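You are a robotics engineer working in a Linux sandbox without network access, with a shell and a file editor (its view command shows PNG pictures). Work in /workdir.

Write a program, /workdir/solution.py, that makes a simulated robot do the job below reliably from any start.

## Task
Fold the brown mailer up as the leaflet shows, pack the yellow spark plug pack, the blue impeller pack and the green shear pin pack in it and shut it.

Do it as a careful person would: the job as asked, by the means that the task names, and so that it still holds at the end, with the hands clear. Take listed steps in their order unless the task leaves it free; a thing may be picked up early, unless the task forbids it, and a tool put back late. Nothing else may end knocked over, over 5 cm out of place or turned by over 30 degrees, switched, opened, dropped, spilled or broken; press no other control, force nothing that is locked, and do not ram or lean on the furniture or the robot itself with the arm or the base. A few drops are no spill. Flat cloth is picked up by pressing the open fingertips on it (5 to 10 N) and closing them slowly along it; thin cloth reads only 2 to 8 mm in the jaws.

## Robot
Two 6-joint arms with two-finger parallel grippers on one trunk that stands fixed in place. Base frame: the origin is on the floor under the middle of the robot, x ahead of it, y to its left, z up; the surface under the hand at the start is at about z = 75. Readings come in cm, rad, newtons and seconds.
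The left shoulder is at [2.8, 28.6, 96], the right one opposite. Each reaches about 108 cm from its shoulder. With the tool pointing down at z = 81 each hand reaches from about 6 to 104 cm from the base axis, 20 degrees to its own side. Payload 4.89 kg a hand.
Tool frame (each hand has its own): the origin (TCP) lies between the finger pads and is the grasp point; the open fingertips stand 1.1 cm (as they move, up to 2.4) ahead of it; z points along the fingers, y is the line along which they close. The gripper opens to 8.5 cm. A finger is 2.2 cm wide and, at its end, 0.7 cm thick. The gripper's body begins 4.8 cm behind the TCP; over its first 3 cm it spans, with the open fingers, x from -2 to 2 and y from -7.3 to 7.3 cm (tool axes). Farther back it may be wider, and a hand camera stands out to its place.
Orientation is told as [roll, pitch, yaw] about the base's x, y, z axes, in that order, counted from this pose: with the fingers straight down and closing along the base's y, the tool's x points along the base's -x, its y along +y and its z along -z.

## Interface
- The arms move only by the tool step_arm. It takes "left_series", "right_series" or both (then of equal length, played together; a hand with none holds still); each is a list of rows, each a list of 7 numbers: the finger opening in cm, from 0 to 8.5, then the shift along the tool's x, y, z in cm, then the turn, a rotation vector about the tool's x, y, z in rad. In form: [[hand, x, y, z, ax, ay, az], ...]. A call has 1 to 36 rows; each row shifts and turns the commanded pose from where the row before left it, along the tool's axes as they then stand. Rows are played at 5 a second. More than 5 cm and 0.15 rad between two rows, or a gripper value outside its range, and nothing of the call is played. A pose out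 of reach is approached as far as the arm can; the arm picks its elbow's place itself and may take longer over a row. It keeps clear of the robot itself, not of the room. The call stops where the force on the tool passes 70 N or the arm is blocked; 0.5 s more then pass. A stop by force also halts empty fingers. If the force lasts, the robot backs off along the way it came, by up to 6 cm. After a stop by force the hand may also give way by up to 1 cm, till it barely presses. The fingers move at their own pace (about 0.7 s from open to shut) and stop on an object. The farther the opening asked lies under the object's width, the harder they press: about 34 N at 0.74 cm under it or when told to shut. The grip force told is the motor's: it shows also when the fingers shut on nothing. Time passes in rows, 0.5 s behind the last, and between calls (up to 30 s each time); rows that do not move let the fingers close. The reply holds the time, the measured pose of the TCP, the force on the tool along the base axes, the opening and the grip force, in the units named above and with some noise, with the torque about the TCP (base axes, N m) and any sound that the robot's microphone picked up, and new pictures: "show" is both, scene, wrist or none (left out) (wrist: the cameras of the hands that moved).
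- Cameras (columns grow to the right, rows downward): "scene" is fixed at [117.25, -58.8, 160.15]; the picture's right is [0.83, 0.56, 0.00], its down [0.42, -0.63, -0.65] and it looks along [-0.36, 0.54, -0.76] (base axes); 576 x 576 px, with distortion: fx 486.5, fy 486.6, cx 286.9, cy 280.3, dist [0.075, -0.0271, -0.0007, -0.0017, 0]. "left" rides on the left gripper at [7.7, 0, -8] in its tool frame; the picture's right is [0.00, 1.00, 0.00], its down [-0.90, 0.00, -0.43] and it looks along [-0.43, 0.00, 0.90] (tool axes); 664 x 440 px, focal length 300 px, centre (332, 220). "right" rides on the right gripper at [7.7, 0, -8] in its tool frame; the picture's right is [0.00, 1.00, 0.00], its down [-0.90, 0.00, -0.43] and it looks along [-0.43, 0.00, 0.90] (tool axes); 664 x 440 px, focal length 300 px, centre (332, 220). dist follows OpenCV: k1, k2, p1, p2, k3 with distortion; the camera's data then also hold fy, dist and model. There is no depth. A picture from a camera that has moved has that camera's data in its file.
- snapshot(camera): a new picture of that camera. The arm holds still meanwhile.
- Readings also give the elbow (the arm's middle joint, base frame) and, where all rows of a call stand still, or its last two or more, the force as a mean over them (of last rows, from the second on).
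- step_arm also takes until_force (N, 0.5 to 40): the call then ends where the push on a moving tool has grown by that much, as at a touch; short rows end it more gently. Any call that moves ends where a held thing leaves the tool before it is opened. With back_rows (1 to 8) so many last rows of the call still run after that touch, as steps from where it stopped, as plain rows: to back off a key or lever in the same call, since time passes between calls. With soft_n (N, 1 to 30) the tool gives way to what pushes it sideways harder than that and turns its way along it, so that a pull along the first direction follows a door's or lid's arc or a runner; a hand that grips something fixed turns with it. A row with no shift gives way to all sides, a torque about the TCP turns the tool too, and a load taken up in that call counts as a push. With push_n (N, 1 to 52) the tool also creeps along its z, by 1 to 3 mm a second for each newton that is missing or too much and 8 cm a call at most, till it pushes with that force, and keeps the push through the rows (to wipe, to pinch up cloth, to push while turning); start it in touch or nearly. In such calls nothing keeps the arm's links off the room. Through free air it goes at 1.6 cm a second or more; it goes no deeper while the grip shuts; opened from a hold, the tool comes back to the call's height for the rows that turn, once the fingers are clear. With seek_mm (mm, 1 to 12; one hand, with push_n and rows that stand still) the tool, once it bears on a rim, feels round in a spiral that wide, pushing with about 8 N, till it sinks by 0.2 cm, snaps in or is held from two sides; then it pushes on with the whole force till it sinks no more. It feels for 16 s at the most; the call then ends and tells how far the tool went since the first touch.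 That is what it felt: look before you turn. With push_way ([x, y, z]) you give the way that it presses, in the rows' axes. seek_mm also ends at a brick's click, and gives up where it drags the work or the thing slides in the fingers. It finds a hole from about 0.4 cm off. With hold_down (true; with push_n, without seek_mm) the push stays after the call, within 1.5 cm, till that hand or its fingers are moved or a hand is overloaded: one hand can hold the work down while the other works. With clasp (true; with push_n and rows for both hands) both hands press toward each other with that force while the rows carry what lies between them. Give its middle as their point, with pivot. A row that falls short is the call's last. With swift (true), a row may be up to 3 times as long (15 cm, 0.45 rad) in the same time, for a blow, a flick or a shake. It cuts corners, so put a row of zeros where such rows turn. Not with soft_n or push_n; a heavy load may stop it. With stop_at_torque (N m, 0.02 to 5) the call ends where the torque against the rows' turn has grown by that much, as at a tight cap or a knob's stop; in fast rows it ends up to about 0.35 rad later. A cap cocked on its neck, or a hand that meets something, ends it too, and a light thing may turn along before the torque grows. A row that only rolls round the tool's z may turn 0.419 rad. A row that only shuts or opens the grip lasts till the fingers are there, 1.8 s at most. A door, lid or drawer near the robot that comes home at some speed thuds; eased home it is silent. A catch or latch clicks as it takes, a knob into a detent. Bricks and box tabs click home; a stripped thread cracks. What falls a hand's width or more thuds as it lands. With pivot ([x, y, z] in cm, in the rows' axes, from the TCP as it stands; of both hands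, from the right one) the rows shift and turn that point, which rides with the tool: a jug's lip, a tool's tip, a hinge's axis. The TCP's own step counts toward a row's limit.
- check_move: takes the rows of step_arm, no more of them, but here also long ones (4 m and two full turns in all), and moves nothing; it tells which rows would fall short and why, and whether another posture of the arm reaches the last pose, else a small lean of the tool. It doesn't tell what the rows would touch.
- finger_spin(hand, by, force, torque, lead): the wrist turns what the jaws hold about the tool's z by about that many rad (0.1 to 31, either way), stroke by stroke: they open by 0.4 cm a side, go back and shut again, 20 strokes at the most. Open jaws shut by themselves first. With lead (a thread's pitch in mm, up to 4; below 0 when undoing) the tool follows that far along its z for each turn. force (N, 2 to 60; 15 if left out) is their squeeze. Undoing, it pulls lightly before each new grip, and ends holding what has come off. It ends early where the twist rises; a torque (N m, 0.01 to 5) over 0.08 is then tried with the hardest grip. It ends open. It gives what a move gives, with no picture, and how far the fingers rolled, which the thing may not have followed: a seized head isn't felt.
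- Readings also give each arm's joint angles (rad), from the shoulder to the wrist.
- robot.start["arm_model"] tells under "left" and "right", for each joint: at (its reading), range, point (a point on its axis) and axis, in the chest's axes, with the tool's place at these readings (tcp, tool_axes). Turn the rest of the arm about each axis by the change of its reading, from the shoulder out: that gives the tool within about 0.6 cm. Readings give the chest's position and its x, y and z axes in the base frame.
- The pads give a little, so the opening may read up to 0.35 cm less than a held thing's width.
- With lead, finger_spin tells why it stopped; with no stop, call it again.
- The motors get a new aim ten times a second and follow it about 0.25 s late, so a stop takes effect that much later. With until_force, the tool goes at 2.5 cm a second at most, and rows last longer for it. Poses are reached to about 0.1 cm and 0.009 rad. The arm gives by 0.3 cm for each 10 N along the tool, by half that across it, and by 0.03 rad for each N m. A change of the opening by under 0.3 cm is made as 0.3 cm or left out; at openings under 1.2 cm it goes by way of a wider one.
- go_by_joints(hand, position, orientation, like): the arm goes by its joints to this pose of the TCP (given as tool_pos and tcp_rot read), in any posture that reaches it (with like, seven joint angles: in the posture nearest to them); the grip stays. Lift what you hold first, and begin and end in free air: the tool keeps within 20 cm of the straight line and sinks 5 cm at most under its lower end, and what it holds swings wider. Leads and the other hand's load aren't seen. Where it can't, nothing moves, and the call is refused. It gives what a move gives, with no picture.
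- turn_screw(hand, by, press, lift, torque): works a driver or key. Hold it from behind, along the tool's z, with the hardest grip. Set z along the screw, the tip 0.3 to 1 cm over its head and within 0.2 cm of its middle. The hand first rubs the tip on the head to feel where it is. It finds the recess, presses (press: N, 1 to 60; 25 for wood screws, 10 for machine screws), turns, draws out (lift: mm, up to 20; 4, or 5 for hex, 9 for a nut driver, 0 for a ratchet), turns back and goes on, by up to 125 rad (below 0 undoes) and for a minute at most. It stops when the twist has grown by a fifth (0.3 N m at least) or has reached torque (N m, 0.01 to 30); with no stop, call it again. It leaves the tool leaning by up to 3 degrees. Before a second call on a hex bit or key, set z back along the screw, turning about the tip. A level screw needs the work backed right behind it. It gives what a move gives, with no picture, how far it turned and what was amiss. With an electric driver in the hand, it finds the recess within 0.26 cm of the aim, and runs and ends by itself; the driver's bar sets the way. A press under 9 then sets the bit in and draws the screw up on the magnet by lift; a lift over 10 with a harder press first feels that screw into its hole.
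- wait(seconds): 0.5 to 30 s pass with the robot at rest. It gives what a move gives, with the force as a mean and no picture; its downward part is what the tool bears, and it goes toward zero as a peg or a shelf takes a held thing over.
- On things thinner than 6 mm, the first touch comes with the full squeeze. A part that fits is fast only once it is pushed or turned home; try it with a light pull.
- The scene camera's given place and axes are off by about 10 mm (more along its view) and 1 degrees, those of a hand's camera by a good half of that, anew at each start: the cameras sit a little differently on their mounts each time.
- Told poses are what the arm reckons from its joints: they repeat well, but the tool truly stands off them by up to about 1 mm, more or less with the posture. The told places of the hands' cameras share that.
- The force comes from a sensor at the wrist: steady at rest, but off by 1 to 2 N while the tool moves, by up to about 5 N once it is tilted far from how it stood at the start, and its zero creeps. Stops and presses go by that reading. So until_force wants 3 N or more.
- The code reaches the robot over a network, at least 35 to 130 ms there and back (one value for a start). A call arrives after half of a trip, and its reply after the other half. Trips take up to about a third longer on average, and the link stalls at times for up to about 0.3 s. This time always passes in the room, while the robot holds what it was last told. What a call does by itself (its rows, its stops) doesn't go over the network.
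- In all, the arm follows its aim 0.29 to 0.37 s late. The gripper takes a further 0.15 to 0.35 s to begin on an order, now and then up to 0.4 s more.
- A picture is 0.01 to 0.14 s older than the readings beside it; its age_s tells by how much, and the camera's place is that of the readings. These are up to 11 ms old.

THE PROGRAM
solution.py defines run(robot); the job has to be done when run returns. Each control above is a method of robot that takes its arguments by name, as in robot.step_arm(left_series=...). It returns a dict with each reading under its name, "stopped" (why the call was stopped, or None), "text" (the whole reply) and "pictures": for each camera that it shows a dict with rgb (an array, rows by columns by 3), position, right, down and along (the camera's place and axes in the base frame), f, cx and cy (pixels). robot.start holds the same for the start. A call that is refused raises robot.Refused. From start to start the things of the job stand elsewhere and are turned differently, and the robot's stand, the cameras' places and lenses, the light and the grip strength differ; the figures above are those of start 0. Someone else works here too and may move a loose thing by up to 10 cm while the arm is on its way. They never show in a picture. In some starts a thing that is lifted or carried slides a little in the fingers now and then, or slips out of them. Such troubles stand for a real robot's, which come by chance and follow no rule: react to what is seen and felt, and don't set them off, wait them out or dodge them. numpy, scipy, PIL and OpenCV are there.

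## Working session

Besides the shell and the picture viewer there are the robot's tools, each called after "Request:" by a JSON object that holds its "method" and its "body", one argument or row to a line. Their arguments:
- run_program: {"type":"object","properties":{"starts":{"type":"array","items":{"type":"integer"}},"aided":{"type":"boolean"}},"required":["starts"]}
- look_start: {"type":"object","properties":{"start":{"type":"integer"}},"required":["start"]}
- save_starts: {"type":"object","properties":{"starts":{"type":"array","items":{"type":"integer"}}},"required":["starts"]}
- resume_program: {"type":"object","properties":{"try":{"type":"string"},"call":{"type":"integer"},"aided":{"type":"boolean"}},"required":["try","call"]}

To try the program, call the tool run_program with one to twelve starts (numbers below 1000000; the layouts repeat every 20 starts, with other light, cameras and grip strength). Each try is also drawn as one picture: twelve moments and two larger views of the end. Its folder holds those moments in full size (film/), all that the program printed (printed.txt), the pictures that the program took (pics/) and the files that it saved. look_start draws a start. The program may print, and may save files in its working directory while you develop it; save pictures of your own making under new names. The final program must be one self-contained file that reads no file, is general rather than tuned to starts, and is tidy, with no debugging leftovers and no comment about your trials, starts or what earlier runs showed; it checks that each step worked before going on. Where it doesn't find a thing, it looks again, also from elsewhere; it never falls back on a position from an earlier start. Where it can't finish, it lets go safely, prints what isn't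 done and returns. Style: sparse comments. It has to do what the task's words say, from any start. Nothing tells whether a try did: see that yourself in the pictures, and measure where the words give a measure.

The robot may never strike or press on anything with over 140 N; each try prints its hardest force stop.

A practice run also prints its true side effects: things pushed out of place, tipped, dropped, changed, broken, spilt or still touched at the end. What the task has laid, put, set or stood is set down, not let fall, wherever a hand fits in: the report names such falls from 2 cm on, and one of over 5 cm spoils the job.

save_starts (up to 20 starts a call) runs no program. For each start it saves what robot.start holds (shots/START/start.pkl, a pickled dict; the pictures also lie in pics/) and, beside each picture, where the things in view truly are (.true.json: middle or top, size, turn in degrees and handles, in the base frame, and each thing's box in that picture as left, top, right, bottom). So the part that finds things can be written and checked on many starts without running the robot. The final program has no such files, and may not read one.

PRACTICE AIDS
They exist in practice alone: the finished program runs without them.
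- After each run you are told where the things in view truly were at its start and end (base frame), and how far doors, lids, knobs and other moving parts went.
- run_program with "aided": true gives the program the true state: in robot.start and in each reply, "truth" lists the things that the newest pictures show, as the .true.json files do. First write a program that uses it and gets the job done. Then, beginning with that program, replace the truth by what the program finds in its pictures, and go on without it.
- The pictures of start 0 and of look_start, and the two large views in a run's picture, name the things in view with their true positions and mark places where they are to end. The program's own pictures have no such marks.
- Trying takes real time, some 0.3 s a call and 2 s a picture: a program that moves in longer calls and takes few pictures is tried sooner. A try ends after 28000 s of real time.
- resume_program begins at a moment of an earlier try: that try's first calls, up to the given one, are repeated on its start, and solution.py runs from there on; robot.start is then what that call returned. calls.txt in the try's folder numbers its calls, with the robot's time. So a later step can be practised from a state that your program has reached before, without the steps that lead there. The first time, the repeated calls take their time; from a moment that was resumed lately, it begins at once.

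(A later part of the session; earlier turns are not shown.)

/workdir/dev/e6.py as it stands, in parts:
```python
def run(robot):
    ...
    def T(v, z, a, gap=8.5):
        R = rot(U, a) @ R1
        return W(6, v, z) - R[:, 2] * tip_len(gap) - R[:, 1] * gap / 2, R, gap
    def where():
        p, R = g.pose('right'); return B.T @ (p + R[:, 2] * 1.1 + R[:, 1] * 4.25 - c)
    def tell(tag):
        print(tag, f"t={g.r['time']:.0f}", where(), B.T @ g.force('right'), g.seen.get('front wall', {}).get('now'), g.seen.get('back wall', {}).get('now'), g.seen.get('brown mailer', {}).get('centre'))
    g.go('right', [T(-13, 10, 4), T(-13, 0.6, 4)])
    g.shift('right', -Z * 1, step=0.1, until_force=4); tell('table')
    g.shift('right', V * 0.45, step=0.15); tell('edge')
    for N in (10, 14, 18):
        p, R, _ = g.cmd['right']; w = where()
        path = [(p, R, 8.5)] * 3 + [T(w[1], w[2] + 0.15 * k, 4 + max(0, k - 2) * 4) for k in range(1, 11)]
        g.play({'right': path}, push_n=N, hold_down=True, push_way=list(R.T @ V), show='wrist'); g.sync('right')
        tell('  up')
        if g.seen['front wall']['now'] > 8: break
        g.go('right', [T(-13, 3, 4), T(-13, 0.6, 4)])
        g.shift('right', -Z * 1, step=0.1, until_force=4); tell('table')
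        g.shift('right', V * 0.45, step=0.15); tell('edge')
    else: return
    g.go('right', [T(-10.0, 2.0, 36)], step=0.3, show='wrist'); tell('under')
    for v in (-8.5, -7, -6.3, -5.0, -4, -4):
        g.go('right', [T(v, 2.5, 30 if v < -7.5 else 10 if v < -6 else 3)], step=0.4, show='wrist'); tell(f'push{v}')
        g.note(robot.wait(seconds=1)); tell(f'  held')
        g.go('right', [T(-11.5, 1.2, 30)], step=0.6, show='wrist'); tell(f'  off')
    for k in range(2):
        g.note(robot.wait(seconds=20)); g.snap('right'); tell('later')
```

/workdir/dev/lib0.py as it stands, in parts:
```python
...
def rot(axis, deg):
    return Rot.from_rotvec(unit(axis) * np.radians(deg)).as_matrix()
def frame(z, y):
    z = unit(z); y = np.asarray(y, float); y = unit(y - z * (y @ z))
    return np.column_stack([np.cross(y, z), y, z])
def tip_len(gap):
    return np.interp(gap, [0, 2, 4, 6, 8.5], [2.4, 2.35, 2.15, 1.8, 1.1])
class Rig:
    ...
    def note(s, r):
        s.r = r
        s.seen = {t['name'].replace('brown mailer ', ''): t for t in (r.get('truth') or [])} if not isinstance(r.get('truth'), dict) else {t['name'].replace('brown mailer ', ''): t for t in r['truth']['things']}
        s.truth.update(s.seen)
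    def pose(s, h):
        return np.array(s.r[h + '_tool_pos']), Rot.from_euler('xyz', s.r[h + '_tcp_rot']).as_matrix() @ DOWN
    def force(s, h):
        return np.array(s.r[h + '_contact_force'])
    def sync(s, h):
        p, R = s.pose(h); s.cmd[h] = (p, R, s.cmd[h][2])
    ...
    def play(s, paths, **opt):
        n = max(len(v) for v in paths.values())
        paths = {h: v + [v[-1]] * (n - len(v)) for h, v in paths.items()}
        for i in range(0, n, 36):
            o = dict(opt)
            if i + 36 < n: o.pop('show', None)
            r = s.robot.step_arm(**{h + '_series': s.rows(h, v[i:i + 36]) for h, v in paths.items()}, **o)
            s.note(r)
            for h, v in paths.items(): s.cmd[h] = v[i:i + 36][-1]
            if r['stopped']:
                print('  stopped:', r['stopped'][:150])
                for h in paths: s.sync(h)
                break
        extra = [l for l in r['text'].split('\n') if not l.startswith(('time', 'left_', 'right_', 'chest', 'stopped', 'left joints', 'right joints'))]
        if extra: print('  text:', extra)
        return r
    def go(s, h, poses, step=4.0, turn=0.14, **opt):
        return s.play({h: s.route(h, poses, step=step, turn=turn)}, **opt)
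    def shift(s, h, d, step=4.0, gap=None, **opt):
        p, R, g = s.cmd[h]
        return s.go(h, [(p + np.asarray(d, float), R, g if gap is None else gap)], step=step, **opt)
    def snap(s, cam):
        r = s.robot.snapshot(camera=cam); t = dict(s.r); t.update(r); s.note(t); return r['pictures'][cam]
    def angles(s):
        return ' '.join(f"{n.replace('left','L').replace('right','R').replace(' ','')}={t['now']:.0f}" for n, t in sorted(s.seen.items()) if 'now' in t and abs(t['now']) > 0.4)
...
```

Request:
{"method": "run_program", "body": {
  "starts": [3],
  "aided": true
}}

```text
start 3: the program ran to its end; ended at 110 s after 29 calls; force stops 0; side effects: spares is still touched; picture: runs/009_start3/film.png
truly, at the start (base frame, cm): brown mailer middle [52.9, 18.7, 75.1], turned -90.0 degrees; yellow spark plug pack middle [45.0, -23.7, 77.1], turned 94.0 degrees; brown mailer inside top [53.3, 18.7, 75.3], turned -90.0 degrees; blue impeller pack middle [51.9, -23.2, 77.2], turned 94.0 degrees; green shear pin pack middle [59.9, -22.6, 76.9], turned 94.0 degrees; brown mailer back wall middle [62.2, 18.7, 75.1], turned to -0.0 degrees (shut 90.0, open 0.0); brown mailer right outer wall middle [53.0, 5.2, 75.1], turned to 0.0 degrees (shut 90.0, open 0.0); brown mailer front wall middle [43.6, 18.6, 75.1], turned to 0.0 degrees (shut 90.0, open 0.0); brown mailer right back ear middle [62.2, 6.0, 75.1], turned to 0.0 degrees (shut 90.0, open 0.0); brown mailer right wall top middle [53.0, 1.7, 75.1], turned to 0.0 degrees (shut 90.0, open 0.0); brown mailer right front ear middle [43.8, 5.9, 75.1], turned to -0.0 degrees (shut 90.0, open 0.0); brown mailer left outer wall middle [52.8, 32.2, 75.1], turned to 0.0 degrees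 (shut 90.0, open 0.0); brown mailer right inner wall middle [53.1, -1.7, 75.1], turned to 0.0 degrees (shut 90.0, open 0.0); brown mailer lid middle [71.4, 18.8, 75.1], turned to 0.0 degrees (shut 90.0, open 0.0); brown mailer left back ear middle [62.0, 31.5, 75.1], turned to 0.0 degrees (shut 90.0, open 0.0); spares board middle [53.4, -23.1, 75.4], turned 94.0 degrees
truly, at the end (base frame, cm): brown mailer middle [53.6, 18.7, 75.1], turned -87.0 degrees; brown mailer inside top [54.0, 18.7, 75.3], turned -87.0 degrees; blue impeller pack middle [51.9, -23.2, 77.2], turned 94.0 degrees; green shear pin pack middle [59.9, -22.6, 76.9], turned 94.0 degrees; brown mailer front wall middle [44.3, 18.3, 75.2], turned to 0.1 degrees (shut 90.0, open 0.0); brown mailer right front ear middle [45.0, 5.6, 75.2], turned to -0.0 degrees (shut 90.0, open 0.0); brown mailer left outer wall middle [53.0, 32.2, 75.2], turned to 0.6 degrees (shut 90.0, open 0.0); brown mailer back wall middle [62.9, 19.1, 75.1], turned to 0.0 degrees (shut 90.0, open 0.0); brown mailer left front ear middle [43.8, 31.0, 75.2], turned to 0.0 degrees (shut 90.0, open 0.0); brown mailer left wall top middle [52.8, 35.7, 75.2], turned to -0.1 degrees (shut 90.0, open 0.0); brown mailer right outer wall middle [54.2, 5.2, 75.1], turned to 0.0 degrees (shut 90.0, open 0.0); brown mailer left back ear middle [62.2, 31.9, 75.2], turned to 0.0 degrees (shut 90.0, open 0.0); brown mailer right wall top middle [54.3, 1.8, 75.2], turned to -0.0 degrees (shut 90.0, open 0.0); brown mailer left inner wall middle [52.7, 39.1, 75.3], turned to -0.0 degrees (shut 90.0, open 0.0); brown mailer right inner wall middle [54.5, -1.7, 75.2], turned to -0.0 degrees (shut 90.0, open 0.0); brown mailer lid middle [72.0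, 19.5, 75.2], turned to -0.0 degrees (shut 90.0, open 0.0)
truly, parts that move: brown mailer back wall turns from 90 (shut) to 0 (open) degrees: -0 at the start, -0 to -0 on the way, 0 at the end; brown mailer right outer wall turns from 90 (shut) to 0 (open) degrees: 0 at the start, 0 to 0 on the way, 0 at the end; brown mailer front wall turns from 90 (shut) to 0 (open) degrees: 0 at the start, 0 to 12.6 on the way, 0.1 at the end; brown mailer right back ear turns from 90 (shut) to 0 (open) degrees: 0 at the start, 0 to 0 on the way, -0 at the end; brown mailer right wall top turns from 90 (shut) to 0 (open) degrees: 0 at the start, 0 to 0 on the way, -0 at the end; brown mailer right front ear turns from 90 (shut) to 0 (open) degrees: -0 at the start, -0 to -0 on the way, -0 at the end; brown mailer left outer wall turns from 90 (shut) to 0 (open) degrees: 0 at the start, 0 to 0.7 on the way, 0.6 at the end; brown mailer right inner wall turns from 90 (shut) to 0 (open) degrees: 0 at the start, 0 to 0 on the way, -0 at the end
hold t=5.0 L p[52.54 23.21 76.78] F[-8.   1.8 28.7] g8.57 R p[ 69.69 -24.93 102.05] F[ 0.2 -0.4  0. ] g8.5 |  | [52.9, 18.7, 75.1] -90.0
  stopped: stopped in row 10 (right hand): the force on the tool changed by as much as was asked; the commanded pose now lies on the row's line, as far along as 
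table t=11 [  5.98 -13.09   0.02] [-0.1  0.   0.6] 0.0 0.0 [52.9, 18.7, 75.1]
edge t=13 [  5.97 -12.65   0.02] [ 0.8 -0.6  2.3] 0.0 0.0 [52.9, 18.7, 75.1]
  up t=16 [  6.09 -11.63   1.53] [ 1.7 -8.4 -2.2] 12.6 0.0 [53.2, 18.7, 75.1]
under t=18 [ 5.91 -9.63  2.1 ] [-1.  -0.9  0.1] 0.1 0.0 [53.6, 18.7, 75.1]
push-8.5 t=20 [ 5.94 -8.12  2.57] [-0.7 -0.4  0.7] 0.1 0.0 [53.6, 18.7, 75.1]
  held t=21 [ 5.95 -8.16  2.6 ] [-0.6 -0.6  0.5] 0.1 0.0 [53.6, 18.7, 75.1]
  off t=23 [  5.86 -11.15   1.26] [-0.8  0.3  0.5] 0.1 0.0 [53.6, 18.7, 75.1]
push-7 t=26 [ 5.92 -6.59  2.65] [-0.  -0.1 -0.4] 0.1 0.0 [53.6, 18.7, 75.1]
  held t=28 [ 5.91 -6.59  2.64] [-0.  -0.5 -0.2] 0.1 0.0 [53.6, 18.7, 75.1]
  off t=30 [  5.92 -11.1    1.31] [-0.7 -0.4  0.2] 0.1 0.0 [53.6, 18.7, 75.1]
push-6.3 t=34 [ 5.93 -6.    2.65] [-0.  -0.4  0. ] 0.1 0.0 [53.6, 18.7, 75.1]
  held t=36 [ 5.93 -5.99  2.66] [-0.  -0.6  0.1] 0.1 0.0 [53.6, 18.7, 75.1]
  off t=39 [  5.87 -11.14   1.31] [-1.  -0.4  0.1] 0.1 0.0 [53.6, 18.7, 75.1]
push-5.0 t=43 [ 5.92 -4.69  2.62] [-0.1 -0.1  0.2] 0.1 0.0 [53.6, 18.7, 75.1]
  held t=45 [ 5.91 -4.68  2.62] [-0.1 -0.4  0. ] 0.1 0.0 [53.6, 18.7, 75.1]
  off t=48 [  5.93 -11.16   1.33] [-0.8 -0.2  0.5] 0.1 0.0 [53.6, 18.7, 75.1]
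push-4 t=53 [ 5.93 -3.67  2.75] [-0.  -0.7  0.1] 0.1 0.0 [53.6, 18.7, 75.1]
  held t=55 [ 5.93 -3.69  2.72] [-0.  -0.1 -0.1] 0.1 0.0 [53.6, 18.7, 75.1]
  off t=59 [  5.89 -11.19   1.35] [-0.9 -0.1  0.4] 0.1 0.0 [53.6, 18.7, 75.1]
push-4 t=64 [ 5.97 -3.69  2.71] [0.1 0.1 0. ] 0.1 0.0 [53.6, 18.7, 75.1]
  held t=65 [ 5.96 -3.71  2.71] [ 0.1 -0.   0.1] 0.1 0.0 [53.6, 18.7, 75.1]
  off t=69 [  5.89 -11.25   1.33] [-0.8 -0.1  0.1] 0.1 0.0 [53.6, 18.7, 75.1]
later t=90 [  5.9  -11.26   1.32] [-0.3 -0.1  0.3] 0.1 0.0 [53.6, 18.7, 75.1]
later t=110 [  5.89 -11.26   1.32] [-0.5  0.   0.3] 0.1 0.0 [53.6, 18.7, 75.1]
```

```bash
cd /workdir; python3 - <<'E'
s=open('dev/e6.py').read()
a=s.index("    for N in (10"); b=s.index("    for v in (-8.5")
s=s[:a]+'''    for N, top in ((14, 30), (14, 50), (20, 50)):
        p, R, _ = g.cmd['right']; w = where()
        path = [(p, R, 8.5)] * 3 + [T(w[1] + 6.3 * (1 - np.cos(t)), w[2] + 6.3 * np.sin(t), 4) for t in np.radians(np.linspace(0, top, 11)[1:])]
        g.play({'right': path}, push_n=N, push_way=list(R.T @ V), show='wrist'); g.sync('right')
        tell('  up')
        g.shift('right', -V * 3 - Z * 1, show='wrist'); tell('  off')
        if g.seen['front wall']['now'] > 10: break
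        g.go('right', [T(-13.2, 3, 4), T(-13, 0.6, 4)])
        g.shift('right', -Z * 1, step=0.1, until_force=4); tell('table')
        g.shift('right', V * 0.45, step=0.15); tell('edge')
    else: return
    g.go('right', [T(-13.2, 0.6, 30), T(-11.3, 0.6, 30), T(-10, 1.5, 30)], step=0.5, show='wrist'); tell('under')
'''+s[b:]
open('dev/e6.py','w').write(s)
E
cat dev/lib0.py dev/e6.py > solution.py
```

```text
(no output)
```

Request:
{"method": "run_program", "body": {
  "starts": [3],
  "aided": true
}}

```text
start 3: the program ran to its end; ended at 122 s after 35 calls; force stops 0; side effects: spares is still touched; picture: runs/010_start3/film.png
truly, at the start (base frame, cm): brown mailer middle [52.9, 18.7, 75.1], turned -90.0 degrees; yellow spark plug pack middle [45.0, -23.7, 77.1], turned 94.0 degrees; brown mailer inside top [53.3, 18.7, 75.3], turned -90.0 degrees; blue impeller pack middle [51.9, -23.2, 77.2], turned 94.0 degrees; green shear pin pack middle [59.9, -22.6, 76.9], turned 94.0 degrees; brown mailer back wall middle [62.2, 18.7, 75.1], turned to -0.0 degrees (shut 90.0, open 0.0); brown mailer right outer wall middle [53.0, 5.2, 75.1], turned to 0.0 degrees (shut 90.0, open 0.0); brown mailer front wall middle [43.6, 18.6, 75.1], turned to 0.0 degrees (shut 90.0, open 0.0); brown mailer right back ear middle [62.2, 6.0, 75.1], turned to 0.0 degrees (shut 90.0, open 0.0); brown mailer right wall top middle [53.0, 1.7, 75.1], turned to 0.0 degrees (shut 90.0, open 0.0); brown mailer right front ear middle [43.8, 5.9, 75.1], turned to -0.0 degrees (shut 90.0, open 0.0); brown mailer left outer wall middle [52.8, 32.2, 75.1], turned to 0.0 degrees (shut 90.0, open 0.0); brown mailer right inner wall middle [53.1, -1.7, 75.1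], turned to 0.0 degrees (shut 90.0, open 0.0); brown mailer lid middle [71.4, 18.8, 75.1], turned to 0.0 degrees (shut 90.0, open 0.0); brown mailer left back ear middle [62.0, 31.5, 75.1], turned to 0.0 degrees (shut 90.0, open 0.0); spares board middle [53.4, -23.1, 75.4], turned 94.0 degrees
truly, at the end (base frame, cm): brown mailer middle [53.9, 18.6, 75.1], turned -86.0 degrees; brown mailer inside top [54.3, 18.7, 75.3], turned -86.0 degrees; blue impeller pack middle [51.9, -23.2, 77.2], turned 94.0 degrees; green shear pin pack middle [59.9, -22.6, 76.9], turned 94.0 degrees; brown mailer front wall middle [46.2, 18.1, 77.8], turned to 59.4 degrees (shut 90.0, open 0.0); brown mailer right front ear middle [47.1, 5.4, 77.8], turned to 0.0 degrees (shut 90.0, open 0.0); brown mailer left outer wall middle [52.9, 32.1, 75.2], turned to 0.1 degrees (shut 90.0, open 0.0); brown mailer left front ear middle [45.3, 30.8, 77.7], turned to 0.0 degrees (shut 90.0, open 0.0); brown mailer back wall middle [63.2, 19.3, 75.1], turned to 0.0 degrees (shut 90.0, open 0.0); brown mailer left wall top middle [52.6, 35.6, 75.2], turned to -0.0 degrees (shut 90.0, open 0.0); brown mailer left back ear middle [62.1, 32.0, 75.2], turned to 0.0 degrees (shut 90.0, open 0.0); brown mailer right outer wall middle [54.9, 5.2, 75.2], turned to 0.0 degrees (shut 90.0, open 0.0); brown mailer left inner wall middle [52.4, 39.0, 75.2], turned to -0.0 degrees (shut 90.0, open 0.0); brown mailer right wall top middle [55.1, 1.7, 75.2], turned to -0.0 degrees (shut 90.0, open 0.0); brown mailer right inner wall middle [55.4, -1.7, 75.2], turned to -0.0 degrees (shut 90.0, open 0.0); brown mailer lid middle [72.3, 20.0, 75.2], turned to -0.0 degrees (shut 90.0, open 0.0)
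truly, parts that move: brown mailer back wall turns from 90 (shut) to 0 (open) degrees: -0 at the start, -0 to -0 on the way, 0 at the end; brown mailer right outer wall turns from 90 (shut) to 0 (open) degrees: 0 at the start, 0 to 0 on the way, 0 at the end; brown mailer front wall turns from 90 (shut) to 0 (open) degrees: 0 at the start, 0 to 107.2 on the way, 59.4 at the end; brown mailer right back ear turns from 90 (shut) to 0 (open) degrees: 0 at the start, 0 to 0 on the way, 0 at the end; brown mailer right wall top turns from 90 (shut) to 0 (open) degrees: 0 at the start, 0 to 0 on the way, -0 at the end; brown mailer right front ear turns from 90 (shut) to 0 (open) degrees: -0 at the start, -0 to -0 on the way, 0 at the end; brown mailer left outer wall turns from 90 (shut) to 0 (open) degrees: 0 at the start, 0 to 0.1 on the way, 0.1 at the end; brown mailer right inner wall turns from 90 (shut) to 0 (open) degrees: 0 at the start, 0 to 0 on the way, -0 at the end
s was asked; the commanded pose now lies on the row's line, as far along as 
table t=11 [  5.98 -13.09   0.02] [-0.1  0.   0.6] 0.0 0.0 [52.9, 18.7, 75.1]
edge t=13 [  5.97 -12.65   0.02] [ 0.8 -0.6  2.3] 0.0 0.0 [52.9, 18.7, 75.1]
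  up t=16 [  6.13 -10.93   3.04] [  3.3 -10.1  -0.3] 28.7 0.0 [53.4, 18.7, 75.1]
  off t=17 [  5.99 -13.54   2.1 ] [0.3 0.1 0. ] 8.0 0.0 [53.4, 18.7, 75.1]
  stopped: stopped in row 10 (right hand): the force on the tool changed by as much as was asked; the commanded pose now lies on the row's line, as far along as 
table t=21 [  5.82 -12.67   0.03] [0.2 0.3 0.6] 8.0 0.0 [53.4, 18.7, 75.1]
edge t=22 [  5.84 -12.22   0.05] [-0.1 -0.4  0. ] 8.0 0.0 [53.4, 18.7, 75.1]
  up t=25 [ 6.04 -8.96  4.66] [-1.  -3.4 -2.6] 54.3 0.0 [53.5, 18.7, 75.1]
  off t=26 [  6.07 -11.81   3.84] [0.4 0.3 0. ] 23.5 0.0 [53.5, 18.7, 75.1]
under t=30 [  5.93 -10.     1.68] [-0.2 -3.8  0.7] 29.1 0.0 [53.5, 18.7, 75.1]
push-8.5 t=31 [ 5.94 -8.52  2.63] [-1.5 -5.6  0.7] 46.2 0.0 [53.5, 18.7, 75.1]
  held t=33 [ 5.94 -8.5   2.63] [-1.2 -5.5  0.6] 46.3 0.0 [53.5, 18.7, 75.1]
  off t=35 [  5.91 -11.35   1.37] [-0.6 -0.5  0.6] 24.3 0.0 [53.5, 18.7, 75.1]
push-7 t=38 [ 5.9  -7.03  2.79] [ 0.1 -5.6  2.7] 68.9 0.0 [53.5, 18.7, 75.1]
  held t=40 [ 5.89 -6.99  2.76] [ 0.2 -5.   2.4] 69.2 0.0 [53.5, 18.7, 75.1]
  off t=42 [  5.94 -11.4    1.39] [-0.8 -0.2  0.1] 35.0 0.0 [53.5, 18.7, 75.1]
push-6.3 t=46 [ 5.93 -6.32  2.7 ] [-2.1 -3.8  0.5] 75.4 0.0 [53.5, 18.7, 75.1]
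  held t=48 [ 5.93 -6.31  2.7 ] [-1.6 -3.7  0.7] 75.5 0.0 [53.5, 18.7, 75.1]
  off t=51 [  5.93 -11.39   1.37] [-0.8 -0.1  0.2] 39.8 0.0 [53.5, 18.7, 75.1]
push-5.0 t=55 [ 5.94 -5.21  2.54] [-1.3 -7.9 -0.8] 93.4 0.0 [53.6, 18.7, 75.1]
  held t=57 [ 5.94 -5.18  2.54] [-1.2 -7.2 -0.9] 93.5 0.0 [53.6, 18.7, 75.1]
  off t=60 [  5.97 -11.42   1.42] [-0.3 -0.7 -0.2] 48.7 0.0 [53.6, 18.7, 75.1]
push-4 t=65 [ 6.02 -4.12  2.54] [-0.1 -7.2 -2.1] 107.2 0.0 [53.9, 18.6, 75.1]
  held t=67 [ 6.03 -4.11  2.55] [-0.2 -7.  -2.2] 107.2 0.0 [53.9, 18.6, 75.1]
  off t=70 [  6.06 -11.47   1.43] [-0.6 -0.2  0.2] 57.3 0.0 [53.9, 18.6, 75.1]
push-4 t=75 [ 5.97 -4.17  2.6 ] [-1.2 -5.8 -1.7] 105.8 0.0 [53.9, 18.6, 75.1]
  held t=77 [ 5.98 -4.15  2.61] [-1.  -5.5 -1.7] 105.8 0.0 [53.9, 18.6, 75.1]
  off t=81 [  6.01 -11.48   1.4 ] [-0.7  0.   0.2] 59.5 0.0 [53.9, 18.6, 75.1]
later t=101 [  6.02 -11.49   1.41] [-0.5  0.   0.3] 59.4 0.0 [53.9, 18.6, 75.1]
later t=122 [  6.02 -11.49   1.41] [-0.7 -0.1 -0.2] 59.4 0.0 [53.9, 18.6, 75.1]
```

```bash
cd /workdir
tail -4 runs/010_start3/calls.txt
cat > dev/e7.py <<'E'
def run(robot):
    g = Rig(robot)
    g.snap('right')
    m = g.truth['brown mailer']; c = np.array([*m['centre'][:2], 75.0]); B = rot([0,0,1], m['yaw'])
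    W = lambda u, v, z: c + B @ np.array([u, v, z], float)
    U, V, Z = B.T
    R1 = frame(-Z, -V)
    def T(v, z, a, gap=8.5):
        R = rot(U, a) @ R1
        return W(6, v, z) - R[:, 2] * tip_len(gap) - R[:, 1] * gap / 2, R, gap
    def where():
        p, R = g.pose('right'); return B.T @ (p + R[:, 2] * 1.1 + R[:, 1] * 4.25 - c)
    def tell(tag):
        print(tag, f"t={g.r['time']:.0f}", where(), B.T @ g.force('right'), g.seen.get('front wall', {}).get('now'), g.seen.get('brown mailer', {}).get('centre'))
    tell('start')
    def A(t, r=4.0):
        t = np.radians(t); return T(-6.15 - r * np.cos(t) - 0.15 * np.sin(t), 0.15 + r * np.sin(t) - 0.15 * np.cos(t), 3)
    g.go('right', [A(45)])
    def cyc(top, hold, n=1):
        for k in range(n):
            g.go('right', [A(t) for t in np.arange(50, top + 1, 10)], show='wrist' if k == n - 1 else 'none')
            if k == n - 1: tell(f'push{top}')
            for h in hold:
                g.note(robot.wait(seconds=h)); tell('   held')
            g.go('right', [A(t) for t in np.arange(top, 49, -10)], show='wrist' if k == n - 1 else 'none')
        tell('  off')
    cyc(110, [])
    cyc(110, [], 4)
    cyc(110, [1, 4, 10, 20])
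    cyc(130, [])
    cyc(130, [5, 10])
E
cat dev/lib0.py dev/e7.py > solution.py
```

```text
32 101.2 s wait
33 101.2 s snapshot
34 121.8 s wait
35 121.9 s snapshot
```

Request:
{"method": "resume_program", "body": {
  "try": "runs/010_start3",
  "call": 33,
  "aided": true
}}

```text
start 3: the program ran to its end; ended at 191 s after 24 calls; force stops 0; side effects: spares is still touched; picture: runs/011_start3/film.png
truly, at the start (base frame, cm): brown mailer middle [52.9, 18.7, 75.1], turned -90.0 degrees; yellow spark plug pack middle [45.0, -23.7, 77.1], turned 94.0 degrees; brown mailer inside top [53.3, 18.7, 75.3], turned -90.0 degrees; blue impeller pack middle [51.9, -23.2, 77.2], turned 94.0 degrees; green shear pin pack middle [59.9, -22.6, 76.9], turned 94.0 degrees; brown mailer back wall middle [62.2, 18.7, 75.1], turned to -0.0 degrees (shut 90.0, open 0.0); brown mailer right outer wall middle [53.0, 5.2, 75.1], turned to 0.0 degrees (shut 90.0, open 0.0); brown mailer front wall middle [43.6, 18.6, 75.1], turned to 0.0 degrees (shut 90.0, open 0.0); brown mailer right back ear middle [62.2, 6.0, 75.1], turned to 0.0 degrees (shut 90.0, open 0.0); brown mailer right wall top middle [53.0, 1.7, 75.1], turned to 0.0 degrees (shut 90.0, open 0.0); brown mailer right front ear middle [43.8, 5.9, 75.1], turned to -0.0 degrees (shut 90.0, open 0.0); brown mailer left outer wall middle [52.8, 32.2, 75.1], turned to 0.0 degrees (shut 90.0, open 0.0); brown mailer right inner wall middle [53.1, -1.7, 75.1], turned to 0.0 degrees (shut 90.0, open 0.0); brown mailer lid middle [71.4, 18.8, 75.1], turned to 0.0 degrees (shut 90.0, open 0.0); brown mailer left back ear middle [62.0, 31.5, 75.1], turned to 0.0 degrees (shut 90.0, open 0.0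); spares board middle [53.4, -23.1, 75.4], turned 94.0 degrees
truly, at the end (base frame, cm): brown mailer middle [53.9, 18.6, 75.1], turned -86.0 degrees; yellow spark plug pack middle [45.0, -23.7, 77.1], turned 94.0 degrees; brown mailer inside top [54.3, 18.6, 75.3], turned -86.0 degrees; blue impeller pack middle [51.9, -23.2, 77.2], turned 94.0 degrees; green shear pin pack middle [59.9, -22.6, 76.9], turned 94.0 degrees; brown mailer front wall middle [46.9, 18.1, 78.2], turned to 74.0 degrees (shut 90.0, open 0.0); brown mailer right front ear middle [47.9, 5.4, 78.1], turned to 0.0 degrees (shut 90.0, open 0.0); brown mailer left outer wall middle [52.9, 32.1, 75.2], turned to 0.1 degrees (shut 90.0, open 0.0); brown mailer right outer wall middle [54.9, 5.1, 75.2], turned to 0.0 degrees (shut 90.0, open 0.0); brown mailer left front ear middle [46.0, 30.8, 78.1], turned to 0.0 degrees (shut 90.0, open 0.0); brown mailer back wall middle [63.2, 19.3, 75.1], turned to 0.0 degrees (shut 90.0, open 0.0); brown mailer left wall top middle [52.6, 35.5, 75.2], turned to -0.0 degrees (shut 90.0, open 0.0); brown mailer right wall top middle [55.2, 1.7, 75.2], turned to -0.0 degrees (shut 90.0, open 0.0); brown mailer left back ear middle [62.1, 32.0, 75.2], turned to 0.0 degrees (shut 90.0, open 0.0); brown mailer left inner wall middle [52.3, 39.0, 75.2], turned to -0.0 degrees (shut 90.0, open 0.0); brown mailer right inner wall middle [55.5, -1.8, 75.2], turned to -0.0 degrees (shut 90.0, open 0.0)
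truly, parts that move: brown mailer back wall turns from 90 (shut) to 0 (open) degrees: -0 at the start, -0 to -0 on the way, 0 at the end; brown mailer right outer wall turns from 90 (shut) to 0 (open) degrees: 0 at the start, 0 to 0 on the way, 0 at the end; brown mailer front wall turns from 90 (shut) to 0 (open) degrees: 0 at the start, 0 to 125.9 on the way, 74 at the end; brown mailer right back ear turns from 90 (shut) to 0 (open) degrees: 0 at the start, 0 to 0 on the way, 0 at the end; brown mailer right wall top turns from 90 (shut) to 0 (open) degrees: 0 at the start, 0 to 0 on the way, -0 at the end; brown mailer right front ear turns from 90 (shut) to 0 (open) degrees: -0 at the start, -0 to -0 on the way, 0 at the end; brown mailer left outer wall turns from 90 (shut) to 0 (open) degrees: 0 at the start, 0 to 0.1 on the way, 0.1 at the end; brown mailer right inner wall turns from 90 (shut) to 0 (open) degrees: 0 at the start, 0 to 0 on the way, -0 at the end
start t=101 [  5.02 -12.87   1.4 ] [-0.69  0.15  0.4 ] 59.4 [53.9, 18.6, 75.1]
push110 t=105 [ 5.96 -5.02  3.95] [-1.45 -4.91 -1.  ] 106.9 [53.9, 18.6, 75.1]
  off t=107 [ 5.95 -8.77  3.14] [ 0.47 -0.43  0.3 ] 64.7 [53.9, 18.6, 75.1]
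push110 t=121 [ 5.94 -4.99  3.97] [-0.67 -3.86  0.  ] 107.1 [53.9, 18.6, 75.1]
  off t=124 [ 5.98 -8.83  3.12] [0.33 0.48 0.1 ] 64.1 [53.9, 18.6, 75.1]
push110 t=126 [ 5.95 -4.96  3.96] [-1.7  -4.29 -0.6 ] 107.7 [53.9, 18.6, 75.1]
   held t=127 [ 5.94 -4.94  3.97] [-1.6 -4.2 -0.6] 107.7 [53.9, 18.6, 75.1]
   held t=132 [ 5.94 -4.95  3.97] [-0.12 -3.2   0.  ] 107.7 [53.9, 18.6, 75.1]
   held t=142 [ 5.95 -4.94  3.97] [-0.02 -3.21 -0.2 ] 107.7 [53.9, 18.6, 75.1]
   held t=163 [ 5.95 -4.94  3.97] [ 0.15 -3.52 -0.1 ] 107.6 [53.9, 18.6, 75.1]
  off t=165 [ 5.93 -8.79  3.1 ] [ 0.4  -0.03  0.1 ] 64.4 [53.9, 18.6, 75.1]
push130 t=167 [ 5.94 -3.74  3.44] [-0.59 -4.17  1.8 ] 125.9 [53.9, 18.6, 75.1]
  off t=170 [ 5.95 -8.79  3.12] [0.33 0.38 0.3 ] 67.3 [53.9, 18.6, 75.1]
push130 t=172 [ 5.95 -3.8   3.45] [ 0.35 -3.53  1.9 ] 125.3 [53.9, 18.6, 75.1]
   held t=178 [ 5.95 -3.78  3.44] [ 0.36 -3.43  1.6 ] 125.4 [53.9, 18.6, 75.1]
   held t=188 [ 5.96 -3.77  3.44] [ 0.35 -3.53  1.8 ] 125.4 [53.9, 18.6, 75.1]
  off t=191 [ 5.95 -8.82  3.17] [ 0.26  0.78 -0.1 ] 74.0 [53.9, 18.6, 75.1]
```

```bash
cd /workdir
cat > dev/lib1.py <<'E'
U, V, Z = np.eye(3)
def tip_len(gap):
    return np.sqrt(5.75 ** 2 - (gap / 2 - 0.55) ** 2) - 3.3
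def vec(*a): return np.array(a, float)
def dirn(az): return vec(np.cos(np.radians(az)), np.sin(np.radians(az)), 0)
def ori(cam, lean=(0, 0)):
    """cam: azimuth of the camera's side; lean: degrees toward u and v."""
    x = dirn(cam); R = np.column_stack([x, np.cross(-Z, x), -Z])
    a = np.hypot(*lean)
    return R if a < 1e-6 else rot(np.cross(Z, vec(*lean, 0)), a) @ R
class Job(Rig):
    def locate(s, cam=None):
        if cam: s.snap(cam)
        ref = {'brown mailer': (0, 0), 'back wall': (0, 6.15), 'front wall': (0, -6.15), 'left outer wall': (-10.33, 0), 'right outer wall': (10.33, 0)}
        A = []; P = []; yaws = []
        for n, q in ref.items():
            t = s.seen.get(n)
            if t is None: continue
            A.append(q); P.append((t.get('pivot') or t['centre'])[:2])
            if 'axis' in t:
                a = np.degrees(np.arctan2(t['axis'][1], t['axis'][0]))
                yaws.append(dirn(a + {'back wall': 0, 'front wall': 180, 'left outer wall': -90, 'right outer wall': 90}[n]))
        if not yaws: print('not located'); return
        y = np.mean(yaws, 0); s.yaw = np.degrees(np.arctan2(y[1], y[0])); s.B = rot(Z, s.yaw)
        s.c = np.r_[np.mean(np.array(P) - np.array(A) @ s.B[:2, :2].T, 0), 75.0]
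    def at(s, point, R, gap=0.0, pad=None):
        """Tool pose with the middle of the tips (or the tip of the pad on side `pad`) at `point`, all in the box frame."""
        p = np.asarray(point, float) - R[:, 2] * tip_len(gap)
        if pad is not None: p = p - R[:, 1] * np.sign(R[:, 1] @ pad) * gap / 2
        return s.c + s.B @ p, s.B @ R, gap
    def tip(s, h):
        p, R = s.pose(h); return s.B.T @ (p + R[:, 2] * tip_len(min(8.5, s.r[h + '_finger_gap'])) - s.c)
    def tell(s, tag, h):
        print(f"{tag} t={s.r['time']:.0f} {h[0]} tip{s.tip(h)} F{s.B.T @ s.force(h)} g{s.r[h + '_finger_gap']} | {s.angles()} | {s.c[:2]} {s.yaw:.1f}")
    def hold(s, h, u, v, R, gap=8.5, force=30, over=12):
        low = 1.1 * abs(R[2, 0])
        s.go(h, [s.at((u, v, over), R, gap), s.at((u, v, 0.7 + low), R, gap)])
        p, Q, _ = s.cmd[h]
        s.play({h: [s.cmd[h]] * 8}, push_n=force, hold_down=True, push_way=list(Q.T @ -Z)); s.sync(h)
    def rise(s, h, z):
        s.sync(h); s.shift(h, Z * max(0.0, z - s.tip(h)[2]))
    def crack(s, h, edge, out, cam, length, top, push, gap=6.0, tilt=5.0):
        R = ori(cam, (out * tilt)[:2]); edge = np.asarray(edge, float)
        s.go(h, [s.at(edge + out * 0.7 + Z * 8, R, gap, out), s.at(edge + out * 0.7 + Z * 0.5, R, gap, out)])
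        s.shift(h, -Z * 1, step=0.1, until_force=4)
        s.shift(h, s.B @ -out * 0.5 + Z * 0.01, step=0.17)
        p, Q, _ = s.cmd[h]
        path = [s.cmd[h]] * 3 + [(p + s.B @ (-out * (1 - np.cos(t)) + Z * np.sin(t)) * length, Q, gap) for t in np.radians(np.linspace(0, top, 11)[1:])]
        s.play({h: path}, push_n=push, push_way=list(Q.T @ s.B @ -out), show='wrist'); s.sync(h)
        s.tell('cracked', h)
    def pause(s, t):
        s.note(s.robot.wait(seconds=t))
def hinge_point(origin, out, r, deg, off=0.0):
    t = np.radians(deg)
    return np.asarray(origin, float) + r * (out * np.cos(t) + Z * np.sin(t)) + off * (out * np.sin(t) - Z * np.cos(t))
E
sed -i "s/print('  stopped:', r\['stopped'\]\[:150\])/if 'as was asked' not in r['stopped']: print('  stopped:', r['stopped'][:200])/" dev/lib0.py
cat > dev/e8.py <<'E'
def run(robot):
    g = Job(robot); g.locate()
    g.hold('left', -3, 19.5, ori(-180, (-20, 0)))
    g.crack('right', (14.7, 19.8, 0), U, -90, 5.5, 55, 10)
    g.pause(3)
    g.shift('right', g.B @ U * 4, show='wrist'); g.locate(); g.tell('wing', 'right')
    g.rise('right', 10); g.rise('left', 10)
    g.hold('left', -2.5, 2, ori(-90, (0, 30)))
    g.crack('right', (4, -12.42, 0), -V, 0, 6.3, 45, 14)
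    g.pause(3)
    g.shift('right', g.B @ -V * 4, show='wrist'); g.locate(); g.tell('front', 'right')
    R = ori(0, (0, -20))
    H = (4, -6.15, 0.15)
    g.go('right', [g.at((4, -13.5, 0.6), R, 6, -V)] + [g.at(hinge_point(H, -V, r, t, 0.15), R, 6, -V) for r, t in ((5.5, 8), (5, 25), (4.5, 45), (4.5, 70))], step=0.8, show='wrist'); g.tell('front up', 'right')
    g.pause(3)
    g.shift('right', g.B @ -V * 5, show='wrist'); g.locate(); g.tell('front', 'right')
    g.rise('right', 12); g.rise('left', 10)
    g.hold('left', -3, 0, ori(-90, (0, 0)))
    R = ori(180 - 0.01, (55, 0))
    R = ori(-90, (50, 0))
    H = (12.0, 6.15, 0.15)
    g.go('right', [g.at((18, 19.8, 10), R, 0), g.at((16, 19.8, 1.2), R, 0), g.at((12.5, 19.8, 1.2), R, 0)], show='both'); g.tell('under wing', 'right')
    for a, b in ((10, 40), (50, 70), (80, 85)):
        g.go('right', [g.at(hinge_point(H, V, 13.6, t, 0), R, 0) for t in np.arange(a, b + 1, 5)], step=1.0, show='both'); g.tell('back up', 'right')
    g.pause(3)
    g.go('right', [g.at(hinge_point(H, V, 13.6, t, 0), R, 0) for t in np.arange(80, 29, -10)], show='both'); g.locate(); g.tell('back', 'right')
E
cat dev/lib0.py dev/lib1.py dev/e8.py > solution.py
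```

```text
(no output)
```

Request:
{"method": "run_program", "body": {
  "starts": [3],
  "aided": true
}}

```text
start 3: the program ran to its end; ended at 76 s after 31 calls; force stops 0; side effects: spares is still touched; picture: runs/012_start3/film.png
truly, at the start (base frame, cm): brown mailer middle [52.9, 18.7, 75.1], turned -90.0 degrees; yellow spark plug pack middle [45.0, -23.7, 77.1], turned 94.0 degrees; brown mailer inside top [53.3, 18.7, 75.3], turned -90.0 degrees; blue impeller pack middle [51.9, -23.2, 77.2], turned 94.0 degrees; green shear pin pack middle [59.9, -22.6, 76.9], turned 94.0 degrees; brown mailer back wall middle [62.2, 18.7, 75.1], turned to -0.0 degrees (shut 90.0, open 0.0); brown mailer right outer wall middle [53.0, 5.2, 75.1], turned to 0.0 degrees (shut 90.0, open 0.0); brown mailer front wall middle [43.6, 18.6, 75.1], turned to 0.0 degrees (shut 90.0, open 0.0); brown mailer right back ear middle [62.2, 6.0, 75.1], turned to 0.0 degrees (shut 90.0, open 0.0); brown mailer right wall top middle [53.0, 1.7, 75.1], turned to 0.0 degrees (shut 90.0, open 0.0); brown mailer right front ear middle [43.8, 5.9, 75.1], turned to -0.0 degrees (shut 90.0, open 0.0); brown mailer left outer wall middle [52.8, 32.2, 75.1], turned to 0.0 degrees (shut 90.0, open 0.0); brown mailer right inner wall middle [53.1, -1.7, 75.1], turned to 0.0 degrees (shut 90.0, open 0.0); brown mailer lid middle [71.4, 18.8, 75.1], turned to 0.0 degrees (shut 90.0, open 0.0); brown mailer left back ear middle [62.0, 31.5, 75.1], turned to 0.0 degrees (shut 90.0, open 0.0); spares board middle [53.4, -23.1, 75.4], turned 94.0 degrees
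truly, at the end (base frame, cm): brown mailer middle [54.2, 18.9, 75.1], turned -84.0 degrees; yellow spark plug pack middle [45.0, -23.7, 77.1], turned 94.0 degrees; brown mailer inside top [54.6, 18.9, 75.3], turned -84.0 degrees; blue impeller pack middle [51.9, -23.2, 77.2], turned 94.0 degrees; green shear pin pack middle [59.9, -22.6, 76.9], turned 94.0 degrees; brown mailer right lid wing middle [73.9, 9.5, 75.6], turned to 10.7 degrees (shut 90.0, open 0.0); brown mailer front wall middle [45.0, 17.8, 75.4], turned to 5.0 degrees (shut 90.0, open 0.0); brown mailer back wall middle [63.4, 19.9, 75.1], turned to 0.0 degrees (shut 90.0, open 0.0); brown mailer left outer wall middle [52.7, 32.3, 75.2], turned to 0.0 degrees (shut 90.0, open 0.0); brown mailer right back ear middle [64.7, 7.2, 75.2], turned to 0.3 degrees (shut 90.0, open 0.0); brown mailer left front ear middle [43.6, 30.5, 75.4], turned to 0.0 degrees (shut 90.0, open 0.0); brown mailer left back ear middle [61.9, 32.6, 75.2], turned to 0.1 degrees (shut 90.0, open 0.0); brown mailer left wall top middle [52.3, 35.7, 75.2], turned to -0.0 degrees (shut 90.0, open 0.0); brown mailer right outer wall middle [55.7, 5.4, 75.2], turned to 0.3 degrees (shut 90.0, open 0.0); brown mailer lid middle [72.5, 21.0, 75.2], turned to -0.0 degrees (shut 90.0, open 0.0); brown mailer left inner wall middle [51.9, 39.1, 75.2], turned to -0.0 degrees (shut 90.0, open 0.0)
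truly, parts that move: brown mailer back wall turns from 90 (shut) to 0 (open) degrees: -0 at the start, -0.1 to 0.1 on the way, 0 at the end; brown mailer right outer wall turns from 90 (shut) to 0 (open) degrees: 0 at the start, 0 to 0.4 on the way, 0.3 at the end; brown mailer front wall turns from 90 (shut) to 0 (open) degrees: 0 at the start, 0 to 5 on the way, 5 at the end; brown mailer right back ear turns from 90 (shut) to 0 (open) degrees: 0 at the start, 0 to 0.3 on the way, 0.3 at the end; brown mailer right wall top turns from 90 (shut) to 0 (open) degrees: 0 at the start, -0.1 to 0 on the way, -0.1 at the end; brown mailer right front ear turns from 90 (shut) to 0 (open) degrees: -0 at the start, -0 to -0 on the way, -0 at the end; brown mailer left outer wall turns from 90 (shut) to 0 (open) degrees: 0 at the start, 0 to 0 on the way, 0 at the end; brown mailer right inner wall turns from 90 (shut) to 0 (open) degrees: 0 at the start, 0 to 0 on the way, -0 at the end
cracked t=16 r tip[ 8.86 19.73  4.8 ] F[ 0.7  -0.11  0.  ] g6.05 | Rlidwing=10 | [52.92 18.66] -89.4
wing t=21 r tip[12.84 19.79  4.77] F[0.1 0.4 0.2] g6.05 | Rlidwing=10 | [52.94 18.66] -89.4
cracked t=40 r tip[ 4.07 -6.07  4.77] F[-0.2 -0.2 -0.3] g6.05 | frontwall=5 | [52.94 18.66] -89.4
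front t=44 r tip[  3.92 -10.45   4.77] F[ 0.3  -0.11  0.1 ] g6.05 | frontwall=5 | [53.26 18.66] -88.9
front up t=48 r tip[ 4.05 -5.03  5.33] F[-0.71 -0.39 -0.2 ] g5.98 | frontwall=5 | [53.26 18.66] -88.9
front t=53 r tip[  3.81 -10.52   5.39] F[-0.71 -0.27  0.4 ] g5.98 | frontwall=5 | [53.68 18.66] -87.7
  text: ['left hand out of reach, approached as far as the arm can: row 7 (row 7: the arm would meet the other arm; short by 0.6 cm and 0.0 rad)']
  text: ["left hand out of reach, approached as far as the arm can: row 1 (row 1: the arm would meet the robot's body; short by 0.0 cm and 0.0 rad)"]
under wing t=63 r tip[12.72 19.97  1.18] F[9.06 3.74 1.8 ] g0.0 | frontwall=5 Rlidwing=8 | [53.68 18.66] -87.7
back up t=66 r tip[11.93 16.53  8.73] F[ 0.35  1.19 -0.2 ] g0.0 | frontwall=5 Rlidwing=11 | [53.68 18.66] -87.7
back up t=69 r tip[11.96 10.79 12.85] F[0.44 1.08 0.2 ] g0.0 | frontwall=5 Rlidwing=11 | [53.68 18.66] -87.7
back up t=71 r tip[11.91  7.37 13.57] F[ 0.54  1.08 -0.1 ] g0.0 | frontwall=5 | [53.68 18.66] -87.7
back t=76 r tip[13.3  16.52  6.79] F[0.36 0.56 0.4 ] g0.0 | frontwall=5 Rlidwing=11 | [54.2  18.88] -83.7
```

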